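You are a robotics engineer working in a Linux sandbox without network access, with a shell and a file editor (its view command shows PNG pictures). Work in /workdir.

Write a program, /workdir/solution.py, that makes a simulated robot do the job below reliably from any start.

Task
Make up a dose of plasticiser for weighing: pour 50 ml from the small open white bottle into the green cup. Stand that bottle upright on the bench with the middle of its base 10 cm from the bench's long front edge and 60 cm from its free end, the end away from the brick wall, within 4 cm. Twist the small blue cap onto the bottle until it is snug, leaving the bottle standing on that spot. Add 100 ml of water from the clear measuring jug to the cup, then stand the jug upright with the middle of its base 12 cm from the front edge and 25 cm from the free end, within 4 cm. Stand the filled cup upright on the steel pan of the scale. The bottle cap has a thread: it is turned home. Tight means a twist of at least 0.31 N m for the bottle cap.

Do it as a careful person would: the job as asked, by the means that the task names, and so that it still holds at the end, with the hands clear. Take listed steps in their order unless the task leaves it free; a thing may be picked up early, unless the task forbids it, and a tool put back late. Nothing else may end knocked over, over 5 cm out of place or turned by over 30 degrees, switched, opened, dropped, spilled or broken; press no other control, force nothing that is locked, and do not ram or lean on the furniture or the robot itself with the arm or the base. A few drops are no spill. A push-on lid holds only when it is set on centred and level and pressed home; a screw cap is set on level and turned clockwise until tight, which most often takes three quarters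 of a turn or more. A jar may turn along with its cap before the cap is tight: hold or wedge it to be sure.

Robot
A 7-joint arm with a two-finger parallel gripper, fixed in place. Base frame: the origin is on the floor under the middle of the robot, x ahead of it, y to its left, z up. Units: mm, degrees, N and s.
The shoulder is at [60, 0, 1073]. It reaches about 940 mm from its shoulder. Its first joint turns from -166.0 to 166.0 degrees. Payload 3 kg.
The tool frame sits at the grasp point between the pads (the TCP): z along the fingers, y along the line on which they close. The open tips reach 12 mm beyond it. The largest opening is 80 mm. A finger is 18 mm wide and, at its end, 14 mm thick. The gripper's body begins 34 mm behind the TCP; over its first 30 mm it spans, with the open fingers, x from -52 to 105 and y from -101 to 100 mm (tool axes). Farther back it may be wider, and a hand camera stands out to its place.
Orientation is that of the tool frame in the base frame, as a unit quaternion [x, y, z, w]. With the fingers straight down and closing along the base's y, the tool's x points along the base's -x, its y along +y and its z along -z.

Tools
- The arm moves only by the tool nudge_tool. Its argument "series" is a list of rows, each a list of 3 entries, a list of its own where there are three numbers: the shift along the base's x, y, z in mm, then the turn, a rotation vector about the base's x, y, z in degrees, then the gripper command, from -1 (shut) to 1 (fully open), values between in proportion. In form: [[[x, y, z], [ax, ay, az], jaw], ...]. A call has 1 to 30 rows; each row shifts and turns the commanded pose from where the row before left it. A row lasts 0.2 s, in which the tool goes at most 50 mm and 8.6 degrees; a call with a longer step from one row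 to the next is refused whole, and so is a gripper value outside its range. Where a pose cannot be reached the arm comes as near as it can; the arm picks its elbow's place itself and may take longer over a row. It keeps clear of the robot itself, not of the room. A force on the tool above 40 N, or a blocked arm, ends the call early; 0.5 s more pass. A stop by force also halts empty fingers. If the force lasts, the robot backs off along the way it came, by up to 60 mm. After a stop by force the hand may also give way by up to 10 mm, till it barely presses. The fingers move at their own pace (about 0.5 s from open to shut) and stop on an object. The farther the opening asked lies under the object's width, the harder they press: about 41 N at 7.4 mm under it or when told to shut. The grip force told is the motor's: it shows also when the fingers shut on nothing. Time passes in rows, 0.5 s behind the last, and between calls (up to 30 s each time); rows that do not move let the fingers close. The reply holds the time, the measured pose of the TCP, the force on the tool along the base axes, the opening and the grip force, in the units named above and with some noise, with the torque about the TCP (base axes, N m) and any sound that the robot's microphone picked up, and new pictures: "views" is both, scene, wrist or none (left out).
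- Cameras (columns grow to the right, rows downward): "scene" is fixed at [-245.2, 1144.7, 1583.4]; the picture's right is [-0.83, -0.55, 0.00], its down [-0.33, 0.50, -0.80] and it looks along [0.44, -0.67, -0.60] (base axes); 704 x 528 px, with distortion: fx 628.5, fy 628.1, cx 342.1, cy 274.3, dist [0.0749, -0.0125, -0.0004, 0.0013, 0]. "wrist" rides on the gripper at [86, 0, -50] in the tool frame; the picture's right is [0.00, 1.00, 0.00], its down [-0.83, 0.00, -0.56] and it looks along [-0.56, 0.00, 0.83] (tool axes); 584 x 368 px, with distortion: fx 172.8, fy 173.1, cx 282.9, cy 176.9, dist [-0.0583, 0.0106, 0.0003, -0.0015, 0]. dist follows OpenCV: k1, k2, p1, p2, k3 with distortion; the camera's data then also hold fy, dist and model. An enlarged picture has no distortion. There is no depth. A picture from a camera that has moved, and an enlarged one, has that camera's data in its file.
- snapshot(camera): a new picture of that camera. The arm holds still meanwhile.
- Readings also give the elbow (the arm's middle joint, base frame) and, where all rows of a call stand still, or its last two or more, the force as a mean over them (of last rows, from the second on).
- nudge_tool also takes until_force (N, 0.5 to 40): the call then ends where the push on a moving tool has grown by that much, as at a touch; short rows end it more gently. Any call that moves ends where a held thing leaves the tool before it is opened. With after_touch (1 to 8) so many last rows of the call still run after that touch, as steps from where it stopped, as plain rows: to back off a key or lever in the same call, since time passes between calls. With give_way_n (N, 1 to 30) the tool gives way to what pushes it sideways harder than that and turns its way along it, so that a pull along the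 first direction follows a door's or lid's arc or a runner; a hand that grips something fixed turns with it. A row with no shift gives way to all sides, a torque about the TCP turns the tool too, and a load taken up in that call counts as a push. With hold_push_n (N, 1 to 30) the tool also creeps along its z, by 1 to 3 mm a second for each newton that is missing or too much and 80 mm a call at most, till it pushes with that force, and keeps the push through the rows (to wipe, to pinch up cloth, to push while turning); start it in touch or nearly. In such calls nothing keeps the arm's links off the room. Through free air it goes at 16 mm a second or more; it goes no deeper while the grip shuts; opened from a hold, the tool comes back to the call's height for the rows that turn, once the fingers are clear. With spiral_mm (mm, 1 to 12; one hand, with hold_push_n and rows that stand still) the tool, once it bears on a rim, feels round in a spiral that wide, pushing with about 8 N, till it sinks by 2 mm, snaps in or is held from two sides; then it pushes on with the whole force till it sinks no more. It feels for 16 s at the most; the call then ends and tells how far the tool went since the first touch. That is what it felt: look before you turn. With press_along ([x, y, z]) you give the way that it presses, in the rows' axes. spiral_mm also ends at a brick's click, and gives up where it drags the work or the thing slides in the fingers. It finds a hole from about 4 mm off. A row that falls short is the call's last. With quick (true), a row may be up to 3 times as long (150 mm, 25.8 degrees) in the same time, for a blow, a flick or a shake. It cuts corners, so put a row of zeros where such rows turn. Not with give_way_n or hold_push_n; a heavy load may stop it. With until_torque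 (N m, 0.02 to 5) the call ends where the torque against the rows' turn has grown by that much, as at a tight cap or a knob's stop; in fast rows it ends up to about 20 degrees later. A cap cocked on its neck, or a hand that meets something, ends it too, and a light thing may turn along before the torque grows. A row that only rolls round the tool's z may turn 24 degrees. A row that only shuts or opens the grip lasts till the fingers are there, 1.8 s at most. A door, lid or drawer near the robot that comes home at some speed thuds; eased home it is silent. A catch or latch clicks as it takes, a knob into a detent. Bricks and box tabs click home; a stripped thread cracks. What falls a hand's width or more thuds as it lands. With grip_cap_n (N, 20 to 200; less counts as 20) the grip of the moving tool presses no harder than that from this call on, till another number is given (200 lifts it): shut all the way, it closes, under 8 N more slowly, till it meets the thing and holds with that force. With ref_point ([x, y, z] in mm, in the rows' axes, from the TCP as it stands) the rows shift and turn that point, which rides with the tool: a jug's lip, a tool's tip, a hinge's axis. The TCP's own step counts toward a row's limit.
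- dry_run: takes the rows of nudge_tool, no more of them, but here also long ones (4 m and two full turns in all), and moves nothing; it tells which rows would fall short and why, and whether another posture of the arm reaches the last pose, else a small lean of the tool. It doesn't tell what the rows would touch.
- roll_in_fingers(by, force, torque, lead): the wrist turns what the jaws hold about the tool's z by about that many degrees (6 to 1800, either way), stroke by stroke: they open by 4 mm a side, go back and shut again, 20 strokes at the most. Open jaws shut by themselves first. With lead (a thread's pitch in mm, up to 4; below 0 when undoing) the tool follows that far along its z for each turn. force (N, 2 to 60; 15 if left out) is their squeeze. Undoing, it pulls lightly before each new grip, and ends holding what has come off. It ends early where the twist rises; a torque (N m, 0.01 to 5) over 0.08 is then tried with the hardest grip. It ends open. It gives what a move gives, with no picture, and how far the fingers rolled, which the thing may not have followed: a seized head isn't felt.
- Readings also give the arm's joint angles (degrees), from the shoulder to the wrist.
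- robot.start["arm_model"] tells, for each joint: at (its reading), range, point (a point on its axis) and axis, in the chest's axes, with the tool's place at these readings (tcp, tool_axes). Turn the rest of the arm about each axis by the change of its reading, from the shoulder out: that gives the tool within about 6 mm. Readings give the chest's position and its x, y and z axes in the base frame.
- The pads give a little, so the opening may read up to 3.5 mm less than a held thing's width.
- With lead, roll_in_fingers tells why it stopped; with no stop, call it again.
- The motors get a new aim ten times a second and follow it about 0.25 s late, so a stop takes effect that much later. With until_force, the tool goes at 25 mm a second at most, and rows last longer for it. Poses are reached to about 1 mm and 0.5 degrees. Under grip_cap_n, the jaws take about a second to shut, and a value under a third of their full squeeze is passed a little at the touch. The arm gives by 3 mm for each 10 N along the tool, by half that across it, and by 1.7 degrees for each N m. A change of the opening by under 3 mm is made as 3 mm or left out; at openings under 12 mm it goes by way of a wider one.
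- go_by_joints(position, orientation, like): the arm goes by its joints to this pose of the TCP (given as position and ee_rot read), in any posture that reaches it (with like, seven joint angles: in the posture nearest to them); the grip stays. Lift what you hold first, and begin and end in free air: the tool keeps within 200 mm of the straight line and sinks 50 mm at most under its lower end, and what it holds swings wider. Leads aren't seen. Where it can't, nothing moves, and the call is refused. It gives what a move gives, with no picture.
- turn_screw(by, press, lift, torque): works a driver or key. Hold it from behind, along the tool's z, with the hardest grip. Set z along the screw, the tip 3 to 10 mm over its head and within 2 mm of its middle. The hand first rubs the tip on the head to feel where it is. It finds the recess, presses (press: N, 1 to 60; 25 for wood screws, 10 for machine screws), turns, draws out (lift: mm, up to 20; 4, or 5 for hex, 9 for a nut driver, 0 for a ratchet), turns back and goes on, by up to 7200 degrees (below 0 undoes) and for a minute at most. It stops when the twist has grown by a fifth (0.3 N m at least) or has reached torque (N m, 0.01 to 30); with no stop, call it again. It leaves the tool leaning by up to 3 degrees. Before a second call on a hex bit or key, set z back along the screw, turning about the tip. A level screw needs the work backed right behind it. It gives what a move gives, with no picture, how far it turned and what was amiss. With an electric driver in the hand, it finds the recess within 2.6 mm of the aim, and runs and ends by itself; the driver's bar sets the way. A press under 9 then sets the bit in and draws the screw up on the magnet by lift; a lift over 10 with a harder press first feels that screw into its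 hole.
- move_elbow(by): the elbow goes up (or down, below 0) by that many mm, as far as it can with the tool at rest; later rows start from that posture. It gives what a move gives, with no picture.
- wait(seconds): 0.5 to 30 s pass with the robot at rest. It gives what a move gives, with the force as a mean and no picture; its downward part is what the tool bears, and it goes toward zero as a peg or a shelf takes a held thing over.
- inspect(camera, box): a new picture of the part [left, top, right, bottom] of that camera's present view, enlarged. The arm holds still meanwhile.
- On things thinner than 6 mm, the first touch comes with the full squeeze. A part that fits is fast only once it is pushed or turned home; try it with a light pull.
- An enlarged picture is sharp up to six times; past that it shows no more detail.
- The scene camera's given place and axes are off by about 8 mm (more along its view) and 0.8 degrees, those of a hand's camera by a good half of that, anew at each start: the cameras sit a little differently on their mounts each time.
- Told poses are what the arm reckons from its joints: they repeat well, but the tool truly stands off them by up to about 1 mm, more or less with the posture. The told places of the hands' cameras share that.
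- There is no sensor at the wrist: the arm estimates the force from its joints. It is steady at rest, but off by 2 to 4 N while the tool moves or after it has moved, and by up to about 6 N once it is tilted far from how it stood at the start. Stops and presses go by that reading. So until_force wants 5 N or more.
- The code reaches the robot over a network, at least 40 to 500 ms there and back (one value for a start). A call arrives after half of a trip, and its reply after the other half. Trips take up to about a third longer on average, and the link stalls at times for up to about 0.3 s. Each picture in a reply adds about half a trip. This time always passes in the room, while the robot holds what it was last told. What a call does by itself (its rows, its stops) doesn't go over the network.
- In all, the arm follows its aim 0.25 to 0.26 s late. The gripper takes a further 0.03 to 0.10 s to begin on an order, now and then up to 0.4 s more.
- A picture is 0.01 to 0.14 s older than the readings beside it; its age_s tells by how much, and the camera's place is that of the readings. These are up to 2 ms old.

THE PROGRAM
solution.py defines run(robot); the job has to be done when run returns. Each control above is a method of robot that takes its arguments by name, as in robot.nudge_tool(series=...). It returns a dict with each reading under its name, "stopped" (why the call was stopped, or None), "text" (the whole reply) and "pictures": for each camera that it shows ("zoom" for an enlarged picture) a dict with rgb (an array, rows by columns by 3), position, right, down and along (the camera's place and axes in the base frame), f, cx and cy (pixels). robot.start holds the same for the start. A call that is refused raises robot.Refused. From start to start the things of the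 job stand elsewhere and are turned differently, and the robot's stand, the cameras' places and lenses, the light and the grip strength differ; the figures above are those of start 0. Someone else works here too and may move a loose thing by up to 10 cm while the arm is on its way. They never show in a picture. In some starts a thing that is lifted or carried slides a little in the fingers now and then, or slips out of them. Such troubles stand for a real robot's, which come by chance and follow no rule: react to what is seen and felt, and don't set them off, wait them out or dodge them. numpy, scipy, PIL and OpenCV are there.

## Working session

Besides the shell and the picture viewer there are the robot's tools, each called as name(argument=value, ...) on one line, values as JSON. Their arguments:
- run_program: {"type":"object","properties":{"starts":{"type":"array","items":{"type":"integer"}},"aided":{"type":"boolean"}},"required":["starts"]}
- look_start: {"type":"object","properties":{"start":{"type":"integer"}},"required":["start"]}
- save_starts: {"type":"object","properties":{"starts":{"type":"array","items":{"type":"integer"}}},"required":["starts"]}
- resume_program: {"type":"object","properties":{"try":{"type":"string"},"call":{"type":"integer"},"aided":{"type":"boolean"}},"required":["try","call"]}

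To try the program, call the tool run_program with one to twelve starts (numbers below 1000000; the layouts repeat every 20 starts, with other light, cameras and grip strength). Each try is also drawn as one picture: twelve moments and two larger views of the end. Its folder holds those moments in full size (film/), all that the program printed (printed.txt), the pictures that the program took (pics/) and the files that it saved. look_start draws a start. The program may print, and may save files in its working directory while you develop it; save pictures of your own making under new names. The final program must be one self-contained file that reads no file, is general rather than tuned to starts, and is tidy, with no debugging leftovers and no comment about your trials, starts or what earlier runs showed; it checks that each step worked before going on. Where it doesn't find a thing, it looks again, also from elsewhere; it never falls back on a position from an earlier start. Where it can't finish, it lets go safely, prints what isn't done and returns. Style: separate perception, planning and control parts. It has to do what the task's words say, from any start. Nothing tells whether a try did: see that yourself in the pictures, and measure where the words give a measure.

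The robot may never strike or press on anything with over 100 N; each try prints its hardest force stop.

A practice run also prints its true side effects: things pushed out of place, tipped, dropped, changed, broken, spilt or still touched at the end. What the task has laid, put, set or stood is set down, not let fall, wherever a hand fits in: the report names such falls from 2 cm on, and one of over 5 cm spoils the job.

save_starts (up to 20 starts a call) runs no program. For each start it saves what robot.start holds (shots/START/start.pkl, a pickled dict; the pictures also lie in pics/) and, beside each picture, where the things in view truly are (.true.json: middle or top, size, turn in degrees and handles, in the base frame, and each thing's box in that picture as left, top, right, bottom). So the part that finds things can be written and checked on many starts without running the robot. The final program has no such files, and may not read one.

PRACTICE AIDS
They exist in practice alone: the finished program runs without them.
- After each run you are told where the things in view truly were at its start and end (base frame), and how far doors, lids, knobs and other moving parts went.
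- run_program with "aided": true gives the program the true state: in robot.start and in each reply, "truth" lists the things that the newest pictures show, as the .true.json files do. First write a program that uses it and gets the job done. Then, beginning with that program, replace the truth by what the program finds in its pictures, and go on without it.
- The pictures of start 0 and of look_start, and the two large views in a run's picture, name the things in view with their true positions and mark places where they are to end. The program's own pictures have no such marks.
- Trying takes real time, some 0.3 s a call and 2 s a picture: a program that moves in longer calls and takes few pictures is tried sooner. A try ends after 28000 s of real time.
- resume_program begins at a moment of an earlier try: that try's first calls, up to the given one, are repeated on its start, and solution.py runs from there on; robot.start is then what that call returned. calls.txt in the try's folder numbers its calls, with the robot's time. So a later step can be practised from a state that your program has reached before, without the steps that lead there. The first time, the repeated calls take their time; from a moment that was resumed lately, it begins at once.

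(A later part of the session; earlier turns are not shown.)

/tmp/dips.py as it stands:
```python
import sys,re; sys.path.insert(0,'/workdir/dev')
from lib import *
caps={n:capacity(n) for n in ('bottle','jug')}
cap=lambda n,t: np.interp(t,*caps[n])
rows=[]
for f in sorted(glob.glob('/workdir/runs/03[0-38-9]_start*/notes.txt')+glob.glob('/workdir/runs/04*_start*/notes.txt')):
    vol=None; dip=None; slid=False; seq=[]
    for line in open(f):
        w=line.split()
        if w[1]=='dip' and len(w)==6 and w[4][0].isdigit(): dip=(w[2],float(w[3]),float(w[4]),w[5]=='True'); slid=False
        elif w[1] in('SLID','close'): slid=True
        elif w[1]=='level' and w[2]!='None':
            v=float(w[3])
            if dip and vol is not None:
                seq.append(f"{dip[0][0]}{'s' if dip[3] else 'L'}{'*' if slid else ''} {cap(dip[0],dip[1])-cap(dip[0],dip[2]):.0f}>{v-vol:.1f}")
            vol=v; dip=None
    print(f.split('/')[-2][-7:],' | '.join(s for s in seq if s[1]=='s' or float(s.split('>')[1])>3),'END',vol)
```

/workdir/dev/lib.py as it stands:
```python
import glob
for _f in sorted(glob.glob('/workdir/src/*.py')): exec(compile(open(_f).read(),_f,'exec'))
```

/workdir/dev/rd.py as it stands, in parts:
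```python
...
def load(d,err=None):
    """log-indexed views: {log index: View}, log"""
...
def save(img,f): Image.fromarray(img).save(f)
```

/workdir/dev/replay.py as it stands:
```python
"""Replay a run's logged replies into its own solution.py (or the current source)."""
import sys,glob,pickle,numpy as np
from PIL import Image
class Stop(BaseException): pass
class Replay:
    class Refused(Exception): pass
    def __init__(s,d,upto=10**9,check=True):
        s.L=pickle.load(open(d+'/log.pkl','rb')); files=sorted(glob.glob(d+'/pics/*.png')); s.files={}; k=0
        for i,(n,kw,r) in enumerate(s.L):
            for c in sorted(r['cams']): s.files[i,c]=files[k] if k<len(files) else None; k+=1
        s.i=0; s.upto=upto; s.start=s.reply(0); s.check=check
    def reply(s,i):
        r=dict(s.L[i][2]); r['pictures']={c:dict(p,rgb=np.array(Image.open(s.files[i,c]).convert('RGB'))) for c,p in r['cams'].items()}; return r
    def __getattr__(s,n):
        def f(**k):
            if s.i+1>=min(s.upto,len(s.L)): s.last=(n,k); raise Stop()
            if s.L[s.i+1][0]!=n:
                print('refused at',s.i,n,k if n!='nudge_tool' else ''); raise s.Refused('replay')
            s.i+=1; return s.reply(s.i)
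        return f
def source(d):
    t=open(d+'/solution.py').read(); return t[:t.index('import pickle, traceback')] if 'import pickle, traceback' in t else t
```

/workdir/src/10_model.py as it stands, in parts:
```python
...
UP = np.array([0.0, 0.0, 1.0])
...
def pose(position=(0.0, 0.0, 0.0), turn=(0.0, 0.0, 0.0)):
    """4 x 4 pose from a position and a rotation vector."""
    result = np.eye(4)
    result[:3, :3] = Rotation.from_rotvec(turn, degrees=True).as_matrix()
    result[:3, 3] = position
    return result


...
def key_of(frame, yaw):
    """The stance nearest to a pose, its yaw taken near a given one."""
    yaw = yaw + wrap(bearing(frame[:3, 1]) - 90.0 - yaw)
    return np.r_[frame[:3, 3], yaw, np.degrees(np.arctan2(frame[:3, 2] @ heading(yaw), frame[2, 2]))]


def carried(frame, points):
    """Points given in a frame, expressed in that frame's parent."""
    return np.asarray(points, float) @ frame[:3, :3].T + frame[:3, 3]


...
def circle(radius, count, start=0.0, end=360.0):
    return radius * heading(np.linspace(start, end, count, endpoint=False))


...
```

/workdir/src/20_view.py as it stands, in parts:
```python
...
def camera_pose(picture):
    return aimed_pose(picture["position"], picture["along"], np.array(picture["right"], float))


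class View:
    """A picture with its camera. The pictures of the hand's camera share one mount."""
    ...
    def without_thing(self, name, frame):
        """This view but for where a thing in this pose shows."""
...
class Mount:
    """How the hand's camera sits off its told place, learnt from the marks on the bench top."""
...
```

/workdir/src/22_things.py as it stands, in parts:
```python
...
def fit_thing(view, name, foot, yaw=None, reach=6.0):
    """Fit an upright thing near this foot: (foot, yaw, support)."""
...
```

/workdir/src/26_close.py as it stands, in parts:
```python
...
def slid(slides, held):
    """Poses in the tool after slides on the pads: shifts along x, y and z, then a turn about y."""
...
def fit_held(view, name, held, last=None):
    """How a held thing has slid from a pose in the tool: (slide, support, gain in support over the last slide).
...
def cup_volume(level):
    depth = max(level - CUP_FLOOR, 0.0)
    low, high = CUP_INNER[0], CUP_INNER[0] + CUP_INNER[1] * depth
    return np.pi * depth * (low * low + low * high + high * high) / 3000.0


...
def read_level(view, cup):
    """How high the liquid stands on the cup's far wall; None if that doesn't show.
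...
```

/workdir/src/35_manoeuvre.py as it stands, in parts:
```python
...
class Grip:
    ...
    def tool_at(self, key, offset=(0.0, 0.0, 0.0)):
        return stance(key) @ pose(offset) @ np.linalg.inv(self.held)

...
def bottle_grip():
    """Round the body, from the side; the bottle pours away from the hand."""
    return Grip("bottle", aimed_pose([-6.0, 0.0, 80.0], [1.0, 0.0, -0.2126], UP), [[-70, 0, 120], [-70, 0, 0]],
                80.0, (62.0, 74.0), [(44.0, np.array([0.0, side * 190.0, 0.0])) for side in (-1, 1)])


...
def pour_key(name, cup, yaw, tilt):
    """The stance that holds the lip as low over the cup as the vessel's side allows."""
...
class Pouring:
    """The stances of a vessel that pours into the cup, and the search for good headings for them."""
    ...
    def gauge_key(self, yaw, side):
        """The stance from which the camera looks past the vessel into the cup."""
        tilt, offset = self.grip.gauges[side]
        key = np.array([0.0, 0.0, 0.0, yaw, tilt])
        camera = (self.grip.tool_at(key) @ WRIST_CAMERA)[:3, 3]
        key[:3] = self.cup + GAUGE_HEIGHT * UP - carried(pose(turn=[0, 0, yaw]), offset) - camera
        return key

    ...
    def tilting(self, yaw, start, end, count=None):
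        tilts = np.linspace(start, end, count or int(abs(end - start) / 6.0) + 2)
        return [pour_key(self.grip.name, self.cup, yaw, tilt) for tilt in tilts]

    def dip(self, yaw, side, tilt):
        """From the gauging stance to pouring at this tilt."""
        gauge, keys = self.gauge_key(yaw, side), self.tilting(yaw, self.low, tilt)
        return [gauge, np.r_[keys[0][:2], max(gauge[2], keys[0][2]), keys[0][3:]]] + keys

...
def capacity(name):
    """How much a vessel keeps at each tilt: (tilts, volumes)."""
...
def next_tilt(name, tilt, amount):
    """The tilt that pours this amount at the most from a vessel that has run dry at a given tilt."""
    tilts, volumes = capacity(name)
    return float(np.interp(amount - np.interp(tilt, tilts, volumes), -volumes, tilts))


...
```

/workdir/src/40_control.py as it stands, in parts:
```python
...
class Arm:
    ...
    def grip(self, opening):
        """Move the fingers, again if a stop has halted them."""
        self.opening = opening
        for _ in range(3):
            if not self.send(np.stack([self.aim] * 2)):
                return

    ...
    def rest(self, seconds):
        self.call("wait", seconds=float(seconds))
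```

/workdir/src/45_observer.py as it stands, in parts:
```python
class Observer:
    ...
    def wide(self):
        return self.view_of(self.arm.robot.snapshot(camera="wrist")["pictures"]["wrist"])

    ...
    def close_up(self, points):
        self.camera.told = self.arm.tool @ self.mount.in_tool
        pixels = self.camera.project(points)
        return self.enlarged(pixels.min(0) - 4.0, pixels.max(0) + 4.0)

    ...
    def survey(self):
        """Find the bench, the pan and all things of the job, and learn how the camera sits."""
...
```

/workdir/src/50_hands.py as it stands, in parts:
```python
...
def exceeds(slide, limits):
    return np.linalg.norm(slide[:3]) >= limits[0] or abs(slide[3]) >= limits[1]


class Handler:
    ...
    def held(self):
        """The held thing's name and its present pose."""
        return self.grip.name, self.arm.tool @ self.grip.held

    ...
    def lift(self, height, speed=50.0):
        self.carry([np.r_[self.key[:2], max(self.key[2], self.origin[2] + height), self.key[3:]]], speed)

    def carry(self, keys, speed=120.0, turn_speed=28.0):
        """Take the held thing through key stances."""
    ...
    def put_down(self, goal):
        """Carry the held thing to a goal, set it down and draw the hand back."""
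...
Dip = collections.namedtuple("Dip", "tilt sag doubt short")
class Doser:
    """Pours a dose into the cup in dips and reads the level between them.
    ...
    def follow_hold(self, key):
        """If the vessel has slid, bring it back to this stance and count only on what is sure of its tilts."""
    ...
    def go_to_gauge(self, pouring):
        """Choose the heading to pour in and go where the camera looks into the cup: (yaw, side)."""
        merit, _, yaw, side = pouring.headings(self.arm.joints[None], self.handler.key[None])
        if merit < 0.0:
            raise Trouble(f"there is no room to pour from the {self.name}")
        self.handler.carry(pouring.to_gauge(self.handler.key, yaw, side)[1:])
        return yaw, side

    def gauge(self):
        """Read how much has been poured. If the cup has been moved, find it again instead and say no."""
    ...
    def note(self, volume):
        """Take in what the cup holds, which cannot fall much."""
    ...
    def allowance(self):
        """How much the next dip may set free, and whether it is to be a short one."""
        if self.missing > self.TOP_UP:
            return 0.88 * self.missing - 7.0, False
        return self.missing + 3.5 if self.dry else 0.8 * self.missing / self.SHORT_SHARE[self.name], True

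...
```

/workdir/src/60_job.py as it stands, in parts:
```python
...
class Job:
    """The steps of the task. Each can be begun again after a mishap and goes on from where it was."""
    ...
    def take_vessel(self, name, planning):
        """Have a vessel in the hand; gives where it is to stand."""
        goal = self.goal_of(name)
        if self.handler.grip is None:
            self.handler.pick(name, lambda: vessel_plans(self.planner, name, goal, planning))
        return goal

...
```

View /tmp/j.png

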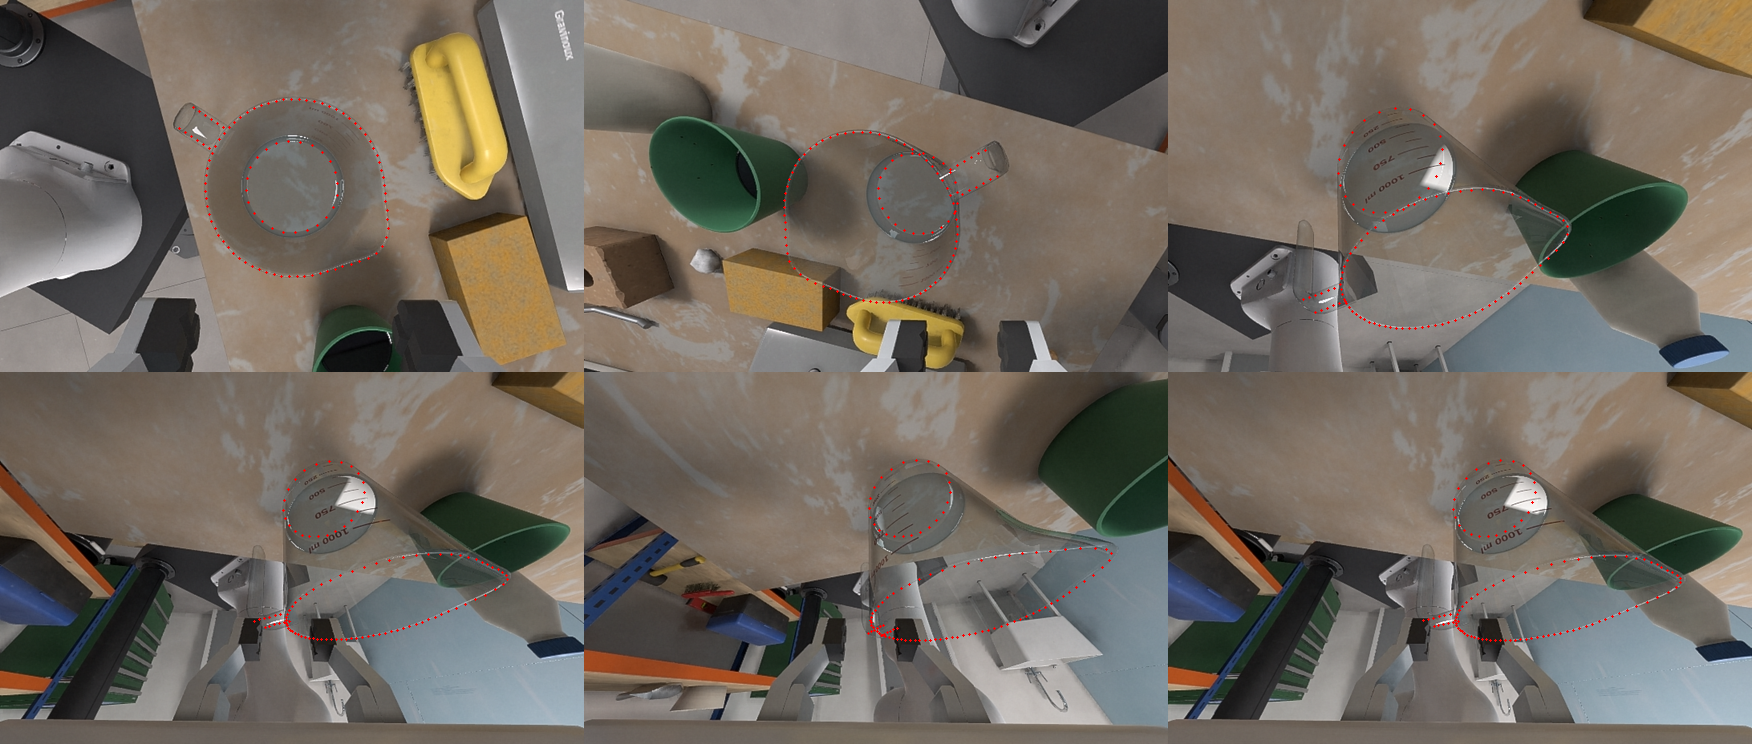

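```bash
cd /workdir && cat > /tmp/r112.py <<'E'
import sys,json,pickle; sys.path.insert(0,'/workdir/dev')
from lib import *
from replay import Replay
from PIL import Image
np.set_printoptions(precision=1,suppress=True,linewidth=200)
R=Replay('runs/045_start112'); st=R.start
tool=pose(st['position']); tool[:3,:3]=Rotation.from_quat(st['ee_rot']).as_matrix()
m=Mount(np.linalg.inv(tool)@camera_pose(st['pictures']['wrist'])); m.error=np.load('runs/045_start112/mount.npy'); m.correction=pose(m.error[:3],m.error[3:]); m.links=[0]*3
d='runs/044_start112/pics/'
def v(n,gap=68.6):
    f=glob.glob(d+'%03d_*.png'%n)[0]; p=json.load(open(f[:-3]+'json')); p['rgb']=np.array(Image.open(f).convert('RGB')); return View(p,m,gap)
holds={59:[(64,65),(73,75),(83,86),(94,95),(103,104),(112,113)],145:[(150,152),(160,161),(168,169),(176,177),(184,185),(192,194)],217:[(222,224)],
252:[(256,257),(264,265),(271,272),(279,281)],304:[(308,309),(316,317),(323,326)],355:[(359,361),(368,369),(375,377)],400:[(405,406),(412,414),(420,422),(429,431)],
462:[(466,468),(474,475),(482,483),(489,491)],514:[(518,519),(525,526),(533,534),(540,541),(547,548),(555,557)]}
g=bottle_grip(); out=[]
for h,gs in holds.items():
    s0=fit_held(v(h),'bottle',g.held); looks=slid(s0[0],g.held)[0]; print('HOLD',h,s0[0],round(s0[1],2)); slide=np.zeros(4)
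    for w,z in gs:
        s,r,gain=fit_held(v(w),'bottle',looks,slide)
        did=not(r<.75*.42 or gain<.06 or not exceeds(s-slide,(2.5,1.2)))
        if did: slide=s
        view=v(z); held=slid(slide,g.held)[0]; view=view.without_thing('bottle',view.tool@held)
        foot,_,rt=fit_thing(view,'cup',np.array([330,414,850.]),None,12.); lv=read_level(view,foot)
        print('  ',w,s,round(r,2),round(gain,2),'SLID' if did else '    ','cup',round(rt,2),lv and round(cup_volume(lv),1))
E
python3 /tmp/r112.py; grep wait runs/044_start112/calls.txt | awk '{printf "%s ",$2}'; python3 - <<'E'
import sys; sys.path.insert(0,'/workdir/dev')
from lib import *
np.set_printoptions(precision=1,suppress=True,linewidth=200)
print(); print(*capacity('bottle'),sep='\n'); print(*capacity('jug'),sep='\n')
E
```

```text
HOLD 59 [ 1.4  0.  -1.3 -0.2] 0.7
   64 [-0.1  0.  -0.3 -0.2] 0.62 0.0      cup 0.82 0.0
   73 [-0.3  0.  -0.3 -0.3] 0.6 0.02      cup 0.83 0.0
   83 [-1.   0.   1.4  1.9] 0.54 0.32 SLID cup 0.82 0.0
   94 [-1.   0.   1.4  1.9] 0.55 0.0      cup 0.81 6.8
   103 [-1.   0.   1.   1.3] 0.55 0.01      cup 0.81 0.0
   112 [-1.   0.   1.4  1.9] 0.53 0.0      cup 0.81 26.4
HOLD 145 [ 0.7  0.3 -1.7  0.2] 0.68
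   150 [-3.1  0.   0.8 -0.7] 0.62 0.64 SLID cup 0.82 24.9
   160 [-3.1  0.   0.8 -0.7] 0.64 0.0      cup 0.83 24.6
   168 [-3.1  0.   0.8 -0.7] 0.65 0.0      cup 0.82 25.7
   176 [-3.1  0.   0.8 -0.7] 0.65 0.0      cup 0.82 24.4
   184 [-3.4  0.   0.7 -0.7] 0.68 0.01      cup 0.83 31.8
   192 [-9.4  0.   2.5  1.1] 0.62 0.49 SLID cup 0.84 41.3
HOLD 217 [ 0.7  0.6 -1.  -0.3] 0.69
   222 [-11.9   0.    3.1   0.7] 0.62 0.55 SLID cup 0.82 41.8
HOLD 252 [ 0.7  0.6 -1.4  0.2] 0.69
   256 [-0.1  0.  -0.2 -0.2] 0.64 0.0      cup 0.82 42.3
   264 [0. 0. 0. 0.] 0.63 0.0      cup 0.82 41.9
   271 [0.  0.  0.  0.3] 0.62 0.05      cup 0.82 42.4
   279 [-5.8  0.   1.5  2. ] 0.53 0.47 SLID cup 0.83 45.5
HOLD 304 [ 1.4  0.3 -1.3 -0.2] 0.72
   308 [0. 0. 0. 0.] 0.64 0.0      cup 0.82 41.9
   316 [0. 0. 0. 0.] 0.63 0.0      cup 0.83 41.6
   323 [-4.7  0.   3.4  5.8] 0.56 0.51 SLID cup 0.86 None
HOLD 355 [ 1.   0.6 -1.6  0. ] 0.67
   359 [-7.4  0.   1.4 -0.2] 0.51 0.45 SLID cup 0.83 41.9
   368 [-7.7  0.   1.4 -0.4] 0.56 0.0      cup 0.82 41.2
   375 [-10.8   0.    2.4   1.4] 0.53 0.41 SLID cup 0.83 41.9
HOLD 400 [ 1.6  0.3 -1.4  0. ] 0.72
   405 [0.  0.  0.3 0.3] 0.64 0.01      cup 0.83 42.1
   412 [ 0.3  0.   2.7 -1. ] 0.68 0.37 SLID cup 0.81 41.4
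   420 [-1.4  0.   4.3  4.3] 0.63 0.49 SLID cup 0.82 43.7
   429 [-2.   0.   4.3  7.4] 0.5 0.26 SLID cup 0.59 None
HOLD 462 [ 1.   0.3 -2.   0. ] 0.68
   466 [-6.3  0.   1.4  0. ] 0.62 0.56 SLID cup 0.83 42.2
   474 [-6.3  0.   1.4 -0.2] 0.66 0.0      cup 0.82 41.7
   482 [-6.3  0.   1.4  0. ] 0.65 0.0      cup 0.83 41.8
   489 [-12.1   0.    2.8   1. ] 0.64 0.62 SLID cup 0.82 43.9
HOLD 514 [ 1.   0.3 -1.6 -0.5] 0.72
   518 [0.  0.  0.3 0.3] 0.62 0.02      cup 0.82 43.4
   525 [0.  0.  0.3 0.3] 0.63 0.02      cup 0.82 43.6
   533 [0.  0.  0.3 0.3] 0.63 0.02      cup 0.83 43.0
   540 [0.  0.  1.6 0.8] 0.65 0.15      cup 0.82 45.4
   547 [0.  0.  1.6 0.8] 0.65 0.16      cup 0.82 44.8
   555 [-5.8  0.   3.   4.1] 0.58 0.51 SLID cup 0.84 None
91.7 115.1 139.1 161.4 184.2 267.9 290.2 312.6 334.6 350.4 466.7 483.1 499.8 562.2 578.9 658.3 674.4 736.4 753.2 770.8 843.5 859.5 875.8 938.2 954.7 971.2 987.5 1003.8 
[44. 46. 48. 50. 52. 54. 56. 58. 60. 62. 64. 66. 68. 70. 72. 74. 76. 78. 80. 82. 84. 86. 88. 90. 92. 94. 96.]
[453.9 452.7 450.8 448.2 445.1 441.3 436.9 431.8 425.9 418.9 410.8 401.2 389.7 375.8 358.8 337.3 311.5 283.5 254.3 224.6 194.7 165.2 136.4 109.7  82.5  58.6  37.8]
[40. 42. 44. 46. 48. 50. 52. 54. 56. 58. 60. 62. 64. 66. 68. 70. 72. 74. 76. 78. 80.]
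[685.6 650.  612.6 573.2 531.5 487.2 440.4 393.2 347.1 302.8 260.7 221.  183.9 149.4 117.8  89.1  63.7  41.7  23.6  10.1   2. ]
```

```bash
cd /workdir && cat > /tmp/d112.py <<'E'
import sys; sys.path.insert(0,'/workdir/dev')
from lib import *
seq=[[(None,0),(None,0),(1.9,0),(None,6.8),(None,0),(None,26.4)],
[(-.7,24.9),(None,24.6),(None,25.7),(None,24.4),(None,31.8),(1.1,41.3)],[(.7,41.8)],
[(None,42.3),(None,41.9),(None,42.4),(2.,45.5)],[(None,41.9),(None,41.6),(5.8,None)],[(-.2,41.9),(None,41.2),(1.4,41.9)],
[(None,42.1),(-1.,41.4),(4.3,43.7),(7.4,None)],[(0.,42.2),(None,41.7),(None,41.8),(1.,43.9)],[(None,43.4),(None,43.6),(None,43.),(None,45.4),(None,44.8),(4.1,None)]]
class H: arm=observer=scene=None
d=Doser(H,'bottle',50.,0.)
g=bottle_grip(); print('turn +1 ->',key_of(g.tool_at([0,0,0,0,44.])@slid([0,0,0,1.],g.held)[0],0)[4])
for hold in seq:
    d.tilt,d.last=d.sure_tilt,None; turn=0.; print('HOLD')
    for k,(s,v) in enumerate(hold):
        if s is not None:
            ch=(s-turn)*SG if (SG:=-1) else 0; turn=s
            d.tilt,d.last=d.sure_tilt,d.last and d.last._replace(sag=max(-ch,0)+.3)
        if v is None: break
        d.note(v)
        print(f'   slid {s} vol {v} poured {d.poured:.1f} tilt {d.tilt:.2f} sure {d.sure_tilt:.2f} wet {d.wet_tilt:.2f}',end='')
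        if k<len(hold)-1:
            a,short=d.allowance(); t=next_tilt('bottle',d.tilt,a); d.last=Dip(t,0.,1.4+max(SG*turn if turn else 0,0),short); print(f' -> dip {t:.2f} {"s" if short else "L"}',end='')
        print()
E
python3 /tmp/d112.py; python3 /tmp/dips.py | tail -22 | cut -c1-230
```

```text
turn +1 -> 42.99999999999999
HOLD
   slid None vol 0 poured 0.0 tilt 75.00 sure 75.00 wet inf -> dip 77.72 L
   slid None vol 0 poured 0.0 tilt 77.72 sure 76.32 wet inf -> dip 80.26 L
   slid 1.9 vol 0 poured 0.0 tilt 78.06 sure 76.66 wet inf -> dip 80.59 L
   slid None vol 6.8 poured 6.8 tilt 80.59 sure 79.19 wet inf -> dip 82.67 L
   slid None vol 0 poured 4.8 tilt 82.67 sure 81.27 wet inf -> dip 84.88 L
   slid None vol 26.4 poured 26.4 tilt 84.88 sure 83.48 wet 84.88
HOLD
   slid -0.7 vol 24.9 poured 24.9 tilt 83.48 sure 83.48 wet 84.88 -> dip 84.49 L
   slid None vol 24.6 poured 24.6 tilt 84.49 sure 83.48 wet 84.88 -> dip 85.53 L
   slid None vol 25.7 poured 25.7 tilt 85.53 sure 83.48 wet 84.88 -> dip 86.52 L
   slid None vol 24.4 poured 24.4 tilt 86.52 sure 84.42 wet 84.88 -> dip 87.60 L
   slid None vol 31.8 poured 31.8 tilt 87.60 sure 85.50 wet 87.60 -> dip 89.38 s
   slid 1.1 vol 41.3 poured 41.3 tilt 86.84 sure 86.14 wet 89.38
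HOLD
   slid 0.7 vol 41.8 poured 41.8 tilt 86.14 sure 86.14 wet 89.38
HOLD
   slid None vol 42.3 poured 42.3 tilt 86.14 sure 86.14 wet 89.38 -> dip 86.86 s
   slid None vol 41.9 poured 41.9 tilt 86.86 sure 86.14 wet 89.38 -> dip 87.66 s
   slid None vol 42.4 poured 42.4 tilt 87.64 sure 86.24 wet 89.38 -> dip 88.44 s
   slid 2.0 vol 45.5 poured 45.5 tilt 86.45 sure 86.45 wet 88.44
HOLD
   slid None vol 41.9 poured 43.5 tilt 86.45 sure 86.45 wet 88.44 -> dip 87.05 s
   slid None vol 41.6 poured 41.6 tilt 87.05 sure 86.45 wet 88.44 -> dip 87.88 s
HOLD
   slid -0.2 vol 41.9 poured 41.9 tilt 86.45 sure 86.45 wet 88.44 -> dip 87.26 s
   slid None vol 41.2 poured 41.2 tilt 87.26 sure 86.45 wet 88.44 -> dip 88.12 s
   slid 1.4 vol 41.9 poured 41.9 tilt 86.45 sure 86.45 wet 88.44
HOLD
   slid None vol 42.1 poured 42.1 tilt 86.45 sure 86.45 wet 88.44 -> dip 87.24 s
   slid -1.0 vol 41.4 poured 41.4 tilt 86.94 sure 86.45 wet 88.44 -> dip 87.78 s
   slid 4.3 vol 43.7 poured 43.7 tilt 86.61 sure 86.61 wet 87.78 -> dip 87.20 s
HOLD
   slid 0.0 vol 42.2 poured 42.2 tilt 86.61 sure 86.61 wet 87.78 -> dip 87.33 s
   slid None vol 41.7 poured 41.7 tilt 87.33 sure 86.61 wet 87.78 -> dip 88.17 s
   slid None vol 41.8 poured 41.8 tilt 88.16 sure 86.76 wet 87.78 -> dip 89.04 s
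   slid 1.0 vol 43.9 poured 43.9 tilt 87.64 sure 86.91 wet 89.04
HOLD
   slid None vol 43.4 poured 43.4 tilt 86.91 sure 86.91 wet 89.04 -> dip 87.52 s
   slid None vol 43.6 poured 43.6 tilt 87.51 sure 86.91 wet 89.04 -> dip 88.21 s
   slid None vol 43.0 poured 43.0 tilt 88.21 sure 86.91 wet 89.04 -> dip 89.00 s
   slid None vol 45.4 poured 45.4 tilt 88.88 sure 87.48 wet 89.00 -> dip 89.34 s
   slid None vol 44.8 poured 44.8 tilt 89.34 sure 87.94 wet 89.00 -> dip 89.99 s
start82 bL* 39>8.5 | bL 30>10.7 | bL 23>3.9 | bL 19>19.0 | bs* 14>-0.1 | bs* 11>0.9 | bs 18>1.3 | bs 18>11.3 | jL 78>56.1 | jL 27>17.8 | jL 17>15.9 | js 8>3.4 | js 9>5.0 END 154.0
start83 bL 41>24.5 | bL 14>11.3 | bs 14>12.9 END 48.7
start84 bL 36>16.9 | bL 19>11.7 | bL 10>17.2 | bs* 3>1.3 END 47.1
start85 bL* 32>8.2 | bL 34>20.3 | bL 18>17.8 | bs 10>10.0 | jL 83>73.1 | jL 18>14.7 | js 11>3.9 | js* 11>6.2 END 142.9
start86 bL 36>17.3 | bL 26>17.2 | bs 20>15.1 | jL 82>47.8 | jL 38>35.6 | js 15>6.4 | js 10>7.0 | js -1>2.2 END 146.0
start84  END None
tart103 bL 39>20.0 | bL 21>11.1 | bs* 24>17.2 | jL 80>44.5 | jL 43>46.7 | js 9>4.2 | js 3>4.3 END 147.5
start87 bL 37>17.8 | bL* 15>22.8 | bs 9>0.2 | bs* 16>-0.1 | bs* 16>-0.1 | bs 21>1.5 | bs* 11>-0.8 | bs 13>0.3 | bs 16>1.7 | bs 16>6.5 | jL 78>46.1 | jL 39>37.8 | js 16>6.3 | js 9>5.1 | js 1>2.7 END 147.9
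start88 bL 36>13.6 | bL 26>18.2 | bs 20>16.1 | jL 80>30.3 | jL 53>54.3 | js 16>7.6 | js 5>4.3 END 144.4
start89 bL 38>29.1 | bL 10>5.1 | bs 22>15.3 | jL 81>34.4 | jL 48>40.9 | jL 11>11.8 | js 11>2.9 | js 10>6.7 | js 3>3.0 END 147.4
start90 bL 37>31.8 | bs 23>13.7 | bs 3>-0.9 | bs* 12>8.9 | jL 80>39.1 | jL 43>36.1 | jL 16>16.1 | js 7>2.3 | js 6>3.2 | js 0>3.1 END 153.1
start91 bL 43>6.9 | bL 32>32.5 | bs* 18>-1.6 | bs* 18>-0.7 | bs 17>0.2 | bs 21>0.1 | bs* 23>9.0 | jL 75>41.3 | jL* 46>36.3 | jL* 13>10.6 | js* 14>0.3 | js 17>-0.2 | js 12>2.6 | js 12>6.1 | js 5>3.9 END 147.7
tart104 bL 41>36.1 | bs 16>8.1 | bs 3>1.3 | bs 6>3.2 | jL 89>59.9 | jL 32>26.8 | js 20>11.2 | js 5>5.0 END 149.7
start92 bL 40>33.7 | bs 23>13.5 | bs 1>-0.7 | bs 9>1.8 | jL 83>24.7 | jL 64>69.4 | js -0>1.6 | js 1>0.1 | js 9>2.0 | js 2>1.9 END 150.4
start93 bL 32>23.2 | bL* 13>9.9 | bs 25>13.6 | bs* 0>2.0 | jL 77>37.2 | jL 49>52.4 | js 7>3.1 | js 3>1.7 | js 3>3.2 | js 3>0.0 | js 4>3.7 END 152.5
start94 bL 44>40.4 | bs 18>7.1 | bs -2>0.3 | jL 78>51.8 | jL 37>34.5 | js 14>6.6 | js 9>5.0 END 151.9
start95 bL 38>14.0 | bL 20>10.0 | bL 16>21.5 | bs 4>1.8 | bs* 6>1.0 | jL 86>58.3 | jL 34>26.4 | jL 13>13.3 | js 7>3.2 | js 3>2.5 END 147.7
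start96 bL 34>10.6 | bL 26>27.0 | bs 10>4.5 | bs* 13>6.6 | jL 80>5.4 | jL 80>84.6 | js 8>4.6 | js 5>4.7 END 148.0
start97 bL 34>17.9 | bL 24>23.8 | bs 17>7.5 | jL 81>59.5 | jL 31>27.2 | js 16>5.5 | js 7>6.2 END 149.4
start98 bL* 34>7.1 | bL 36>29.1 | bs* 23>7.6 | bs 7>-1.2 | bs 12>1.9 | bs* 6>0.2 | bs 10>9.5 | jL 88>21.7 | jL 57>52.8 | jL 8>8.3 | js 15>5.1 | js 9>7.8 | js 2>1.8 | js -1>-0.5 | js 3>0.6 END 153.9
tart111 bL 35>7.5 | bL 32>32.8 | bs 15>9.8 | jL 84>5.9 | jL 81>63.7 | jL 24>21.8 | js 11>4.8 | js 7>4.2 END 151.9
tart112 bL* 33>8.6 | bL* 35>4.6 | bL 21>10.7 | bL 18>21.9 | bs 10>1.8 | bs 4>1.8 | jL 83>43.8 | jL 41>38.4 | js 13>6.2 | js 11>8.5 END 150.0
```

```bash
cd /workdir && cat dev/build.py; cat src/40_control.py; cat > dev/tail_neck.py <<'E'

def dev_run(robot):
    job = Job(robot); job.observer.survey()
    goal = job.take_vessel("bottle", pouring_plan)
    d = job.dosers["bottle"]; h = job.handler
    pouring = Pouring(h.planner, h.grip, goal); h.lift(h.grip.height)
    yaw, side = d.go_to_gauge(pouring); d.follow_hold(pouring.gauge_key(yaw, side)); d.gauge()
    way = pouring.dip(yaw, side, 72.0); h.carry(way[1:])
    def shot(t):
        f = h.held[1]
        job.observer.close_up(carried(f, np.vstack([circle(17.0, 12) + z * UP for z in (150.0, 165.0)])[np.r_[0:3,10:15,22:24]]))
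        note('neck', t, round(key_of(f, yaw)[4], 2))
    shot(72); job.observer.wide()
    for t in np.arange(75.0, 85.1, 0.5):
        h.carry([pour_key("bottle", pouring.cup, yaw, t)], turn_speed=3.0); shot(t)
    job.observer.wide()
    for t in (85.0, 85.0, 84.5, 84.0, 83.5, 83.0, 82.0):
        h.carry([pour_key("bottle", pouring.cup, yaw, t)], turn_speed=3.0); h.arm.rest(2.0); shot(t)
    h.carry(pouring.tilting(yaw, h.key[4], way[-1][4]) + way[::-1]); d.follow_hold(pouring.gauge_key(yaw, side)); d.gauge()
    h.put_down(goal)
E
python3 dev/build.py tail_neck tail_log
```

```text
import glob,sys
src=''.join(open(f).read() for f in sorted(glob.glob('/workdir/src/*.py')))
for tail in sys.argv[1:]: src+='\n\n'+open(f'/workdir/dev/{tail}.py').read()
open('/workdir/solution.py','w').write(src); compile(src,'solution.py','exec'); print(len(src.split('\n')),'lines')


# ======================================================================================
# Control
# ======================================================================================

OPEN = 80.0
SHUT = 0.0
GIVE_TO_TWIST = 1.7                 # degrees for each N m


class Arm:
    """Moves the tool along paths and keeps track of the commanded pose."""

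    def __init__(self, robot):
        self.robot = robot
        self.reading = robot.start
        self.aim = self.tool
        self.opening = robot.start["finger_gap"] if robot.start["gripper_force"] < 5.0 else SHUT

    @property
    def tool(self):
        return pose(self.reading["position"], Rotation.from_quat(self.reading["ee_rot"]).as_rotvec(degrees=True))

    @property
    def joints(self):
        return np.radians(self.reading["joint angles"])

    @property
    def gap(self):
        return self.reading["finger_gap"]

    @property
    def push(self):
        """How hard the tool presses down."""
        return self.reading["force"][2]

    @property
    def torque(self):
        """The twist on the tool about the vertical: the mean of the arm's estimate and of what its give shows."""
        return (self.reading["wrist_torque"][2] + turn_between(self.aim, self.tool)[2] / GIVE_TO_TWIST) / 2.0

    def call(self, control, **arguments):
        try:
            self.reading = getattr(self.robot, control)(**arguments)
        except self.robot.Refused as refusal:
            raise Trouble(f"a move was refused ({refusal})") from refusal

    def send(self, poses, **options):
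        """One row for each pose. Gives why the call ended early, or None."""
        jaw = float(np.clip(self.opening / 40.0 - 1.0, -1.0, 1.0))
        before = np.concatenate([self.aim[None], poses[:-1]])
        shifts, turns = poses[:, :3, 3] - before[:, :3, 3], turn_between(before, poses)
        rows = [[shift.round(3).tolist(), turn.round(3).tolist(), jaw] for shift, turn in zip(shifts, turns)]
        self.call("nudge_tool", series=rows, **options)
        cut = self.reading["stopped"] or ("out of reach" if "out of reach" in self.reading["text"] else None)
        self.aim = self.tool if cut else poses[-1].copy()
        return cut

    def glide(self, path, speed=150.0, turn_speed=30.0):
        """Follow a path with a soft start and stop."""
        path = np.concatenate([self.aim[None], np.reshape(path, (-1, 4, 4))])
        spans = np.maximum(np.linalg.norm(np.diff(path[:, :3, 3], axis=0), axis=1) / speed,
                           np.linalg.norm(turn_between(path[:-1], path[1:]), axis=1) / turn_speed)
        clock = np.concatenate([[0.0], np.cumsum(spans + 1e-6)])
        calls = int(np.ceil(clock[-1] / 5.4))
        count = int(np.ceil(clock[-1] / calls / 0.2)) + (2 if clock[-1] > 0.3 else 0)
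        weights = np.minimum(1.0, np.minimum(np.arange(1, count + 1), np.arange(count, 0, -1)) / 3.0)
        for call in range(calls):
            times = (call + np.cumsum(weights) / weights.sum()) * clock[-1] / calls
            place = np.interp(times, clock, np.arange(len(path)))
            piece = np.minimum(place.astype(int), len(path) - 2)
            cut = self.send(blend(path[piece], path[piece + 1], place - piece))
            if cut:
                raise Trouble(f"a move was cut short ({cut})")

    def shift(self, offset, speed=100.0):
        self.glide(pose(offset) @ self.aim, speed)

    def press(self, offset, force=6.0, step=2.0):
        """Creep along an offset until the tool meets something; tells whether it did."""
        count = int(np.clip(np.ceil(np.linalg.norm(offset) / step), 1, 30))
        path = blend(self.aim, pose(offset) @ self.aim, np.arange(1, count + 1) / count)
        return self.send(path, until_force=force) is not None

    def bear_down(self, force, slack=2.0):
        """Press down with this force, giving way to the side; tells whether the tool does with its hold kept."""
        gap = self.gap
        for _ in range(10):
            if abs(force - self.push) < slack:
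                return True
            aside = np.r_[self.reading["force"][:2], 0.0]
            step = 0.15 * aside * (np.linalg.norm(aside) > 2.5) - np.clip(0.37 * (force - self.push), -12.0, 7.0) * UP
            if self.send(np.stack([pose(step) @ self.aim] * 5)) or self.gap < gap - 1.5:
                break
        return False

    def twist(self, angle, drop=0.0, step=8.0):
        """Turn the tool clockwise about the vertical while it sinks. Gives why that ended early, or None."""
        count = int(np.ceil(abs(angle) / step))
        centre = self.aim[:3, 3]
        return self.send(np.array([pose(centre - share * drop * UP, -share * angle * UP) @ pose(-centre) @ self.aim
                                   for share in np.arange(1, count + 1) / count]))

    def grip(self, opening):
        """Move the fingers, again if a stop has halted them."""
        self.opening = opening
        for _ in range(3):
            if not self.send(np.stack([self.aim] * 2)):
                return

    def swing(self, way):
        """Go by the joints through these postures, in hops short enough to stay on the planned way."""
        for end in way:
            hops = int(np.ceil(np.abs(end - self.joints).max() / np.radians(70.0) + 1e-6))
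            for joints in np.linspace(self.joints, end, hops + 1)[1:]:
                self.hop(joints)

    def hop(self, joints):
        """Go to a posture by the joints or, if that is refused, lead the tool along the same way."""
        path = chain(np.linspace(self.joints, joints, 13)[1:])[:, 7]
        try:
            self.call("go_by_joints", position=path[-1, :3, 3].tolist(), like=np.degrees(joints).tolist(),
                      orientation=Rotation.from_matrix(path[-1, :3, :3]).as_quat().tolist())
        except Trouble:
            self.glide(path)
            return
        self.aim = self.tool
        if self.reading["stopped"]:
            raise Trouble(f"a move was cut short ({self.reading['stopped']})")

    def rest(self, seconds):
        self.call("wait", seconds=float(seconds))
2430 lines
```

run_program(starts=[94], aided=true)

```text
start 94: the program ran to its end; ended at 127 s after 127 calls; force stops 0; side effects: none; picture: runs/046_start94/film.png
truly, at the start (base frame, mm): plasticiser bottle middle [539.0, 436.0, 932.0], turned 73.0 degrees; mixing cup middle [272.0, 400.0, 893.0], turned 10.0 degrees; measuring jug middle [102.0, 450.0, 922.0], turned -107.0 degrees; bench scale pan top [140.0, 880.0, 955.0], turned 0.0 degrees; scrubbing brush middle [97.0, 620.0, 892.0], turned 2.0 degrees; masonry sponge middle [270.0, 620.0, 873.0]; bench scale tare button middle [200.0, 716.0, 914.0], slid to -0.0 (shut 0.0, open 2.0); mortar dropping middle [400.0, 620.0, 861.0], turned 100.0 degrees
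truly, at the end (base frame, mm): plasticiser bottle middle [402.0, 411.0, 932.0], turned 88.0 degrees; mixing cup middle [272.0, 400.0, 893.0], turned 10.0 degrees; measuring jug middle [102.0, 450.0, 922.0], turned -107.0 degrees; bench scale pan top [140.0, 880.0, 955.0], turned 0.0 degrees; bottle cap middle [650.0, 430.0, 858.0], turned 0.0 degrees; mortar dropping middle [400.0, 620.0, 861.0], turned 100.0 degrees; half brick middle [520.0, 655.0, 878.0], turned 8.0 degrees; masonry sponge middle [270.0, 620.0, 873.0]; face brick middle [710.0, 665.0, 878.0], turned -4.0 degrees
truly, parts that move: bench scale tare button slides from 0 (shut) to 2 (open) mm: -0 at the start, -0 to -0 on the way, -0 at the end; mortar pump slides from 0 (shut) to 35 (open) mm: -0 at the start, -0 to -0 on the way, -0 at the end; power isolator turns from -90 (shut) to 0 (open) degrees: 0 at the start, 0 to 0 on the way, 0 at the end; belt direction switch turns from -40 (shut) to 40 (open) degrees: 40 at the start, 40 to 40 on the way, 40 at the end; start button slides from 0 (shut) to 5 (open) mm: -0 at the start, -0 to -0 on the way, -0 at the end; stop button slides from 0 (shut) to 5 (open) mm: -0 at the start, -0 to -0 on the way, -0 at the end
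```

```bash
cd /workdir && grep -v " fit" runs/046_start94/notes.txt | tr '\n' ';'; cat > /tmp/neck.py <<'E'
import sys; sys.path.insert(0,'/workdir/dev')
from replay import *
from PIL import ImageDraw
d=sys.argv[1]; R=Replay(d)
rows=[l.split() for l in open(d+'/notes.txt') if ' neck ' in l]
W,H=292,186; cols=6
o=Image.new('RGB',(cols*W,((len(rows)+cols-1)//cols)*H))
for k,w in enumerate(rows):
    im=Image.open(R.files[int(w[0]),'zoom']).convert('RGB').resize((W,H)); ImageDraw.Draw(im).text((4,4),' '.join(w[2:]),fill=(255,255,0)); o.paste(im,((k%cols)*W,(k//cols)*H))
o.save('/tmp/n.png')
E
python3 /tmp/neck.py runs/046_start94
```

```text
36 plan ('bottle', np.float64(0.96), array([-6., -0., 80.]), np.float64(135.0));44 held bottle [-0.4  1.5 -2.4 -0.3] 0.84 0.38;45 close bottle True 69.5 42.0;48 held bottle [0. 0. 0. 0.] 0.69 0.0;49 level 4.35 0.0;51 neck 72 71.65;54 neck 75.0 74.8;56 neck 75.5 75.55;58 neck 76.0 75.55;60 neck 76.5 76.13;62 neck 77.0 76.71;64 neck 77.5 77.3;66 neck 78.0 77.72;68 neck 78.5 78.35;70 neck 79.0 78.72;72 neck 79.5 79.47;74 neck 80.0 79.47;76 neck 80.5 80.16;78 neck 81.0 80.74;80 neck 81.5 81.33;82 neck 82.0 81.53;84 neck 82.5 82.25;86 neck 83.0 82.83;88 neck 83.5 83.53;90 neck 84.0 83.53;92 neck 84.5 84.11;94 neck 85.0 84.84;98 neck 85.0 84.7;101 neck 85.0 84.7;104 neck 84.5 84.22;107 neck 84.0 83.8;110 neck 83.5 83.28;113 neck 83.0 82.86;116 neck 82.0 82.05;118 held bottle [0. 0. 0. 0.] 0.7 0.0;119 level 16.49 54.3;121 held bottle [0.  0.  0.  0.3] 0.84 0.0;123 held bottle [0.  0.  0.  0.3] 0.86 0.0;
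```

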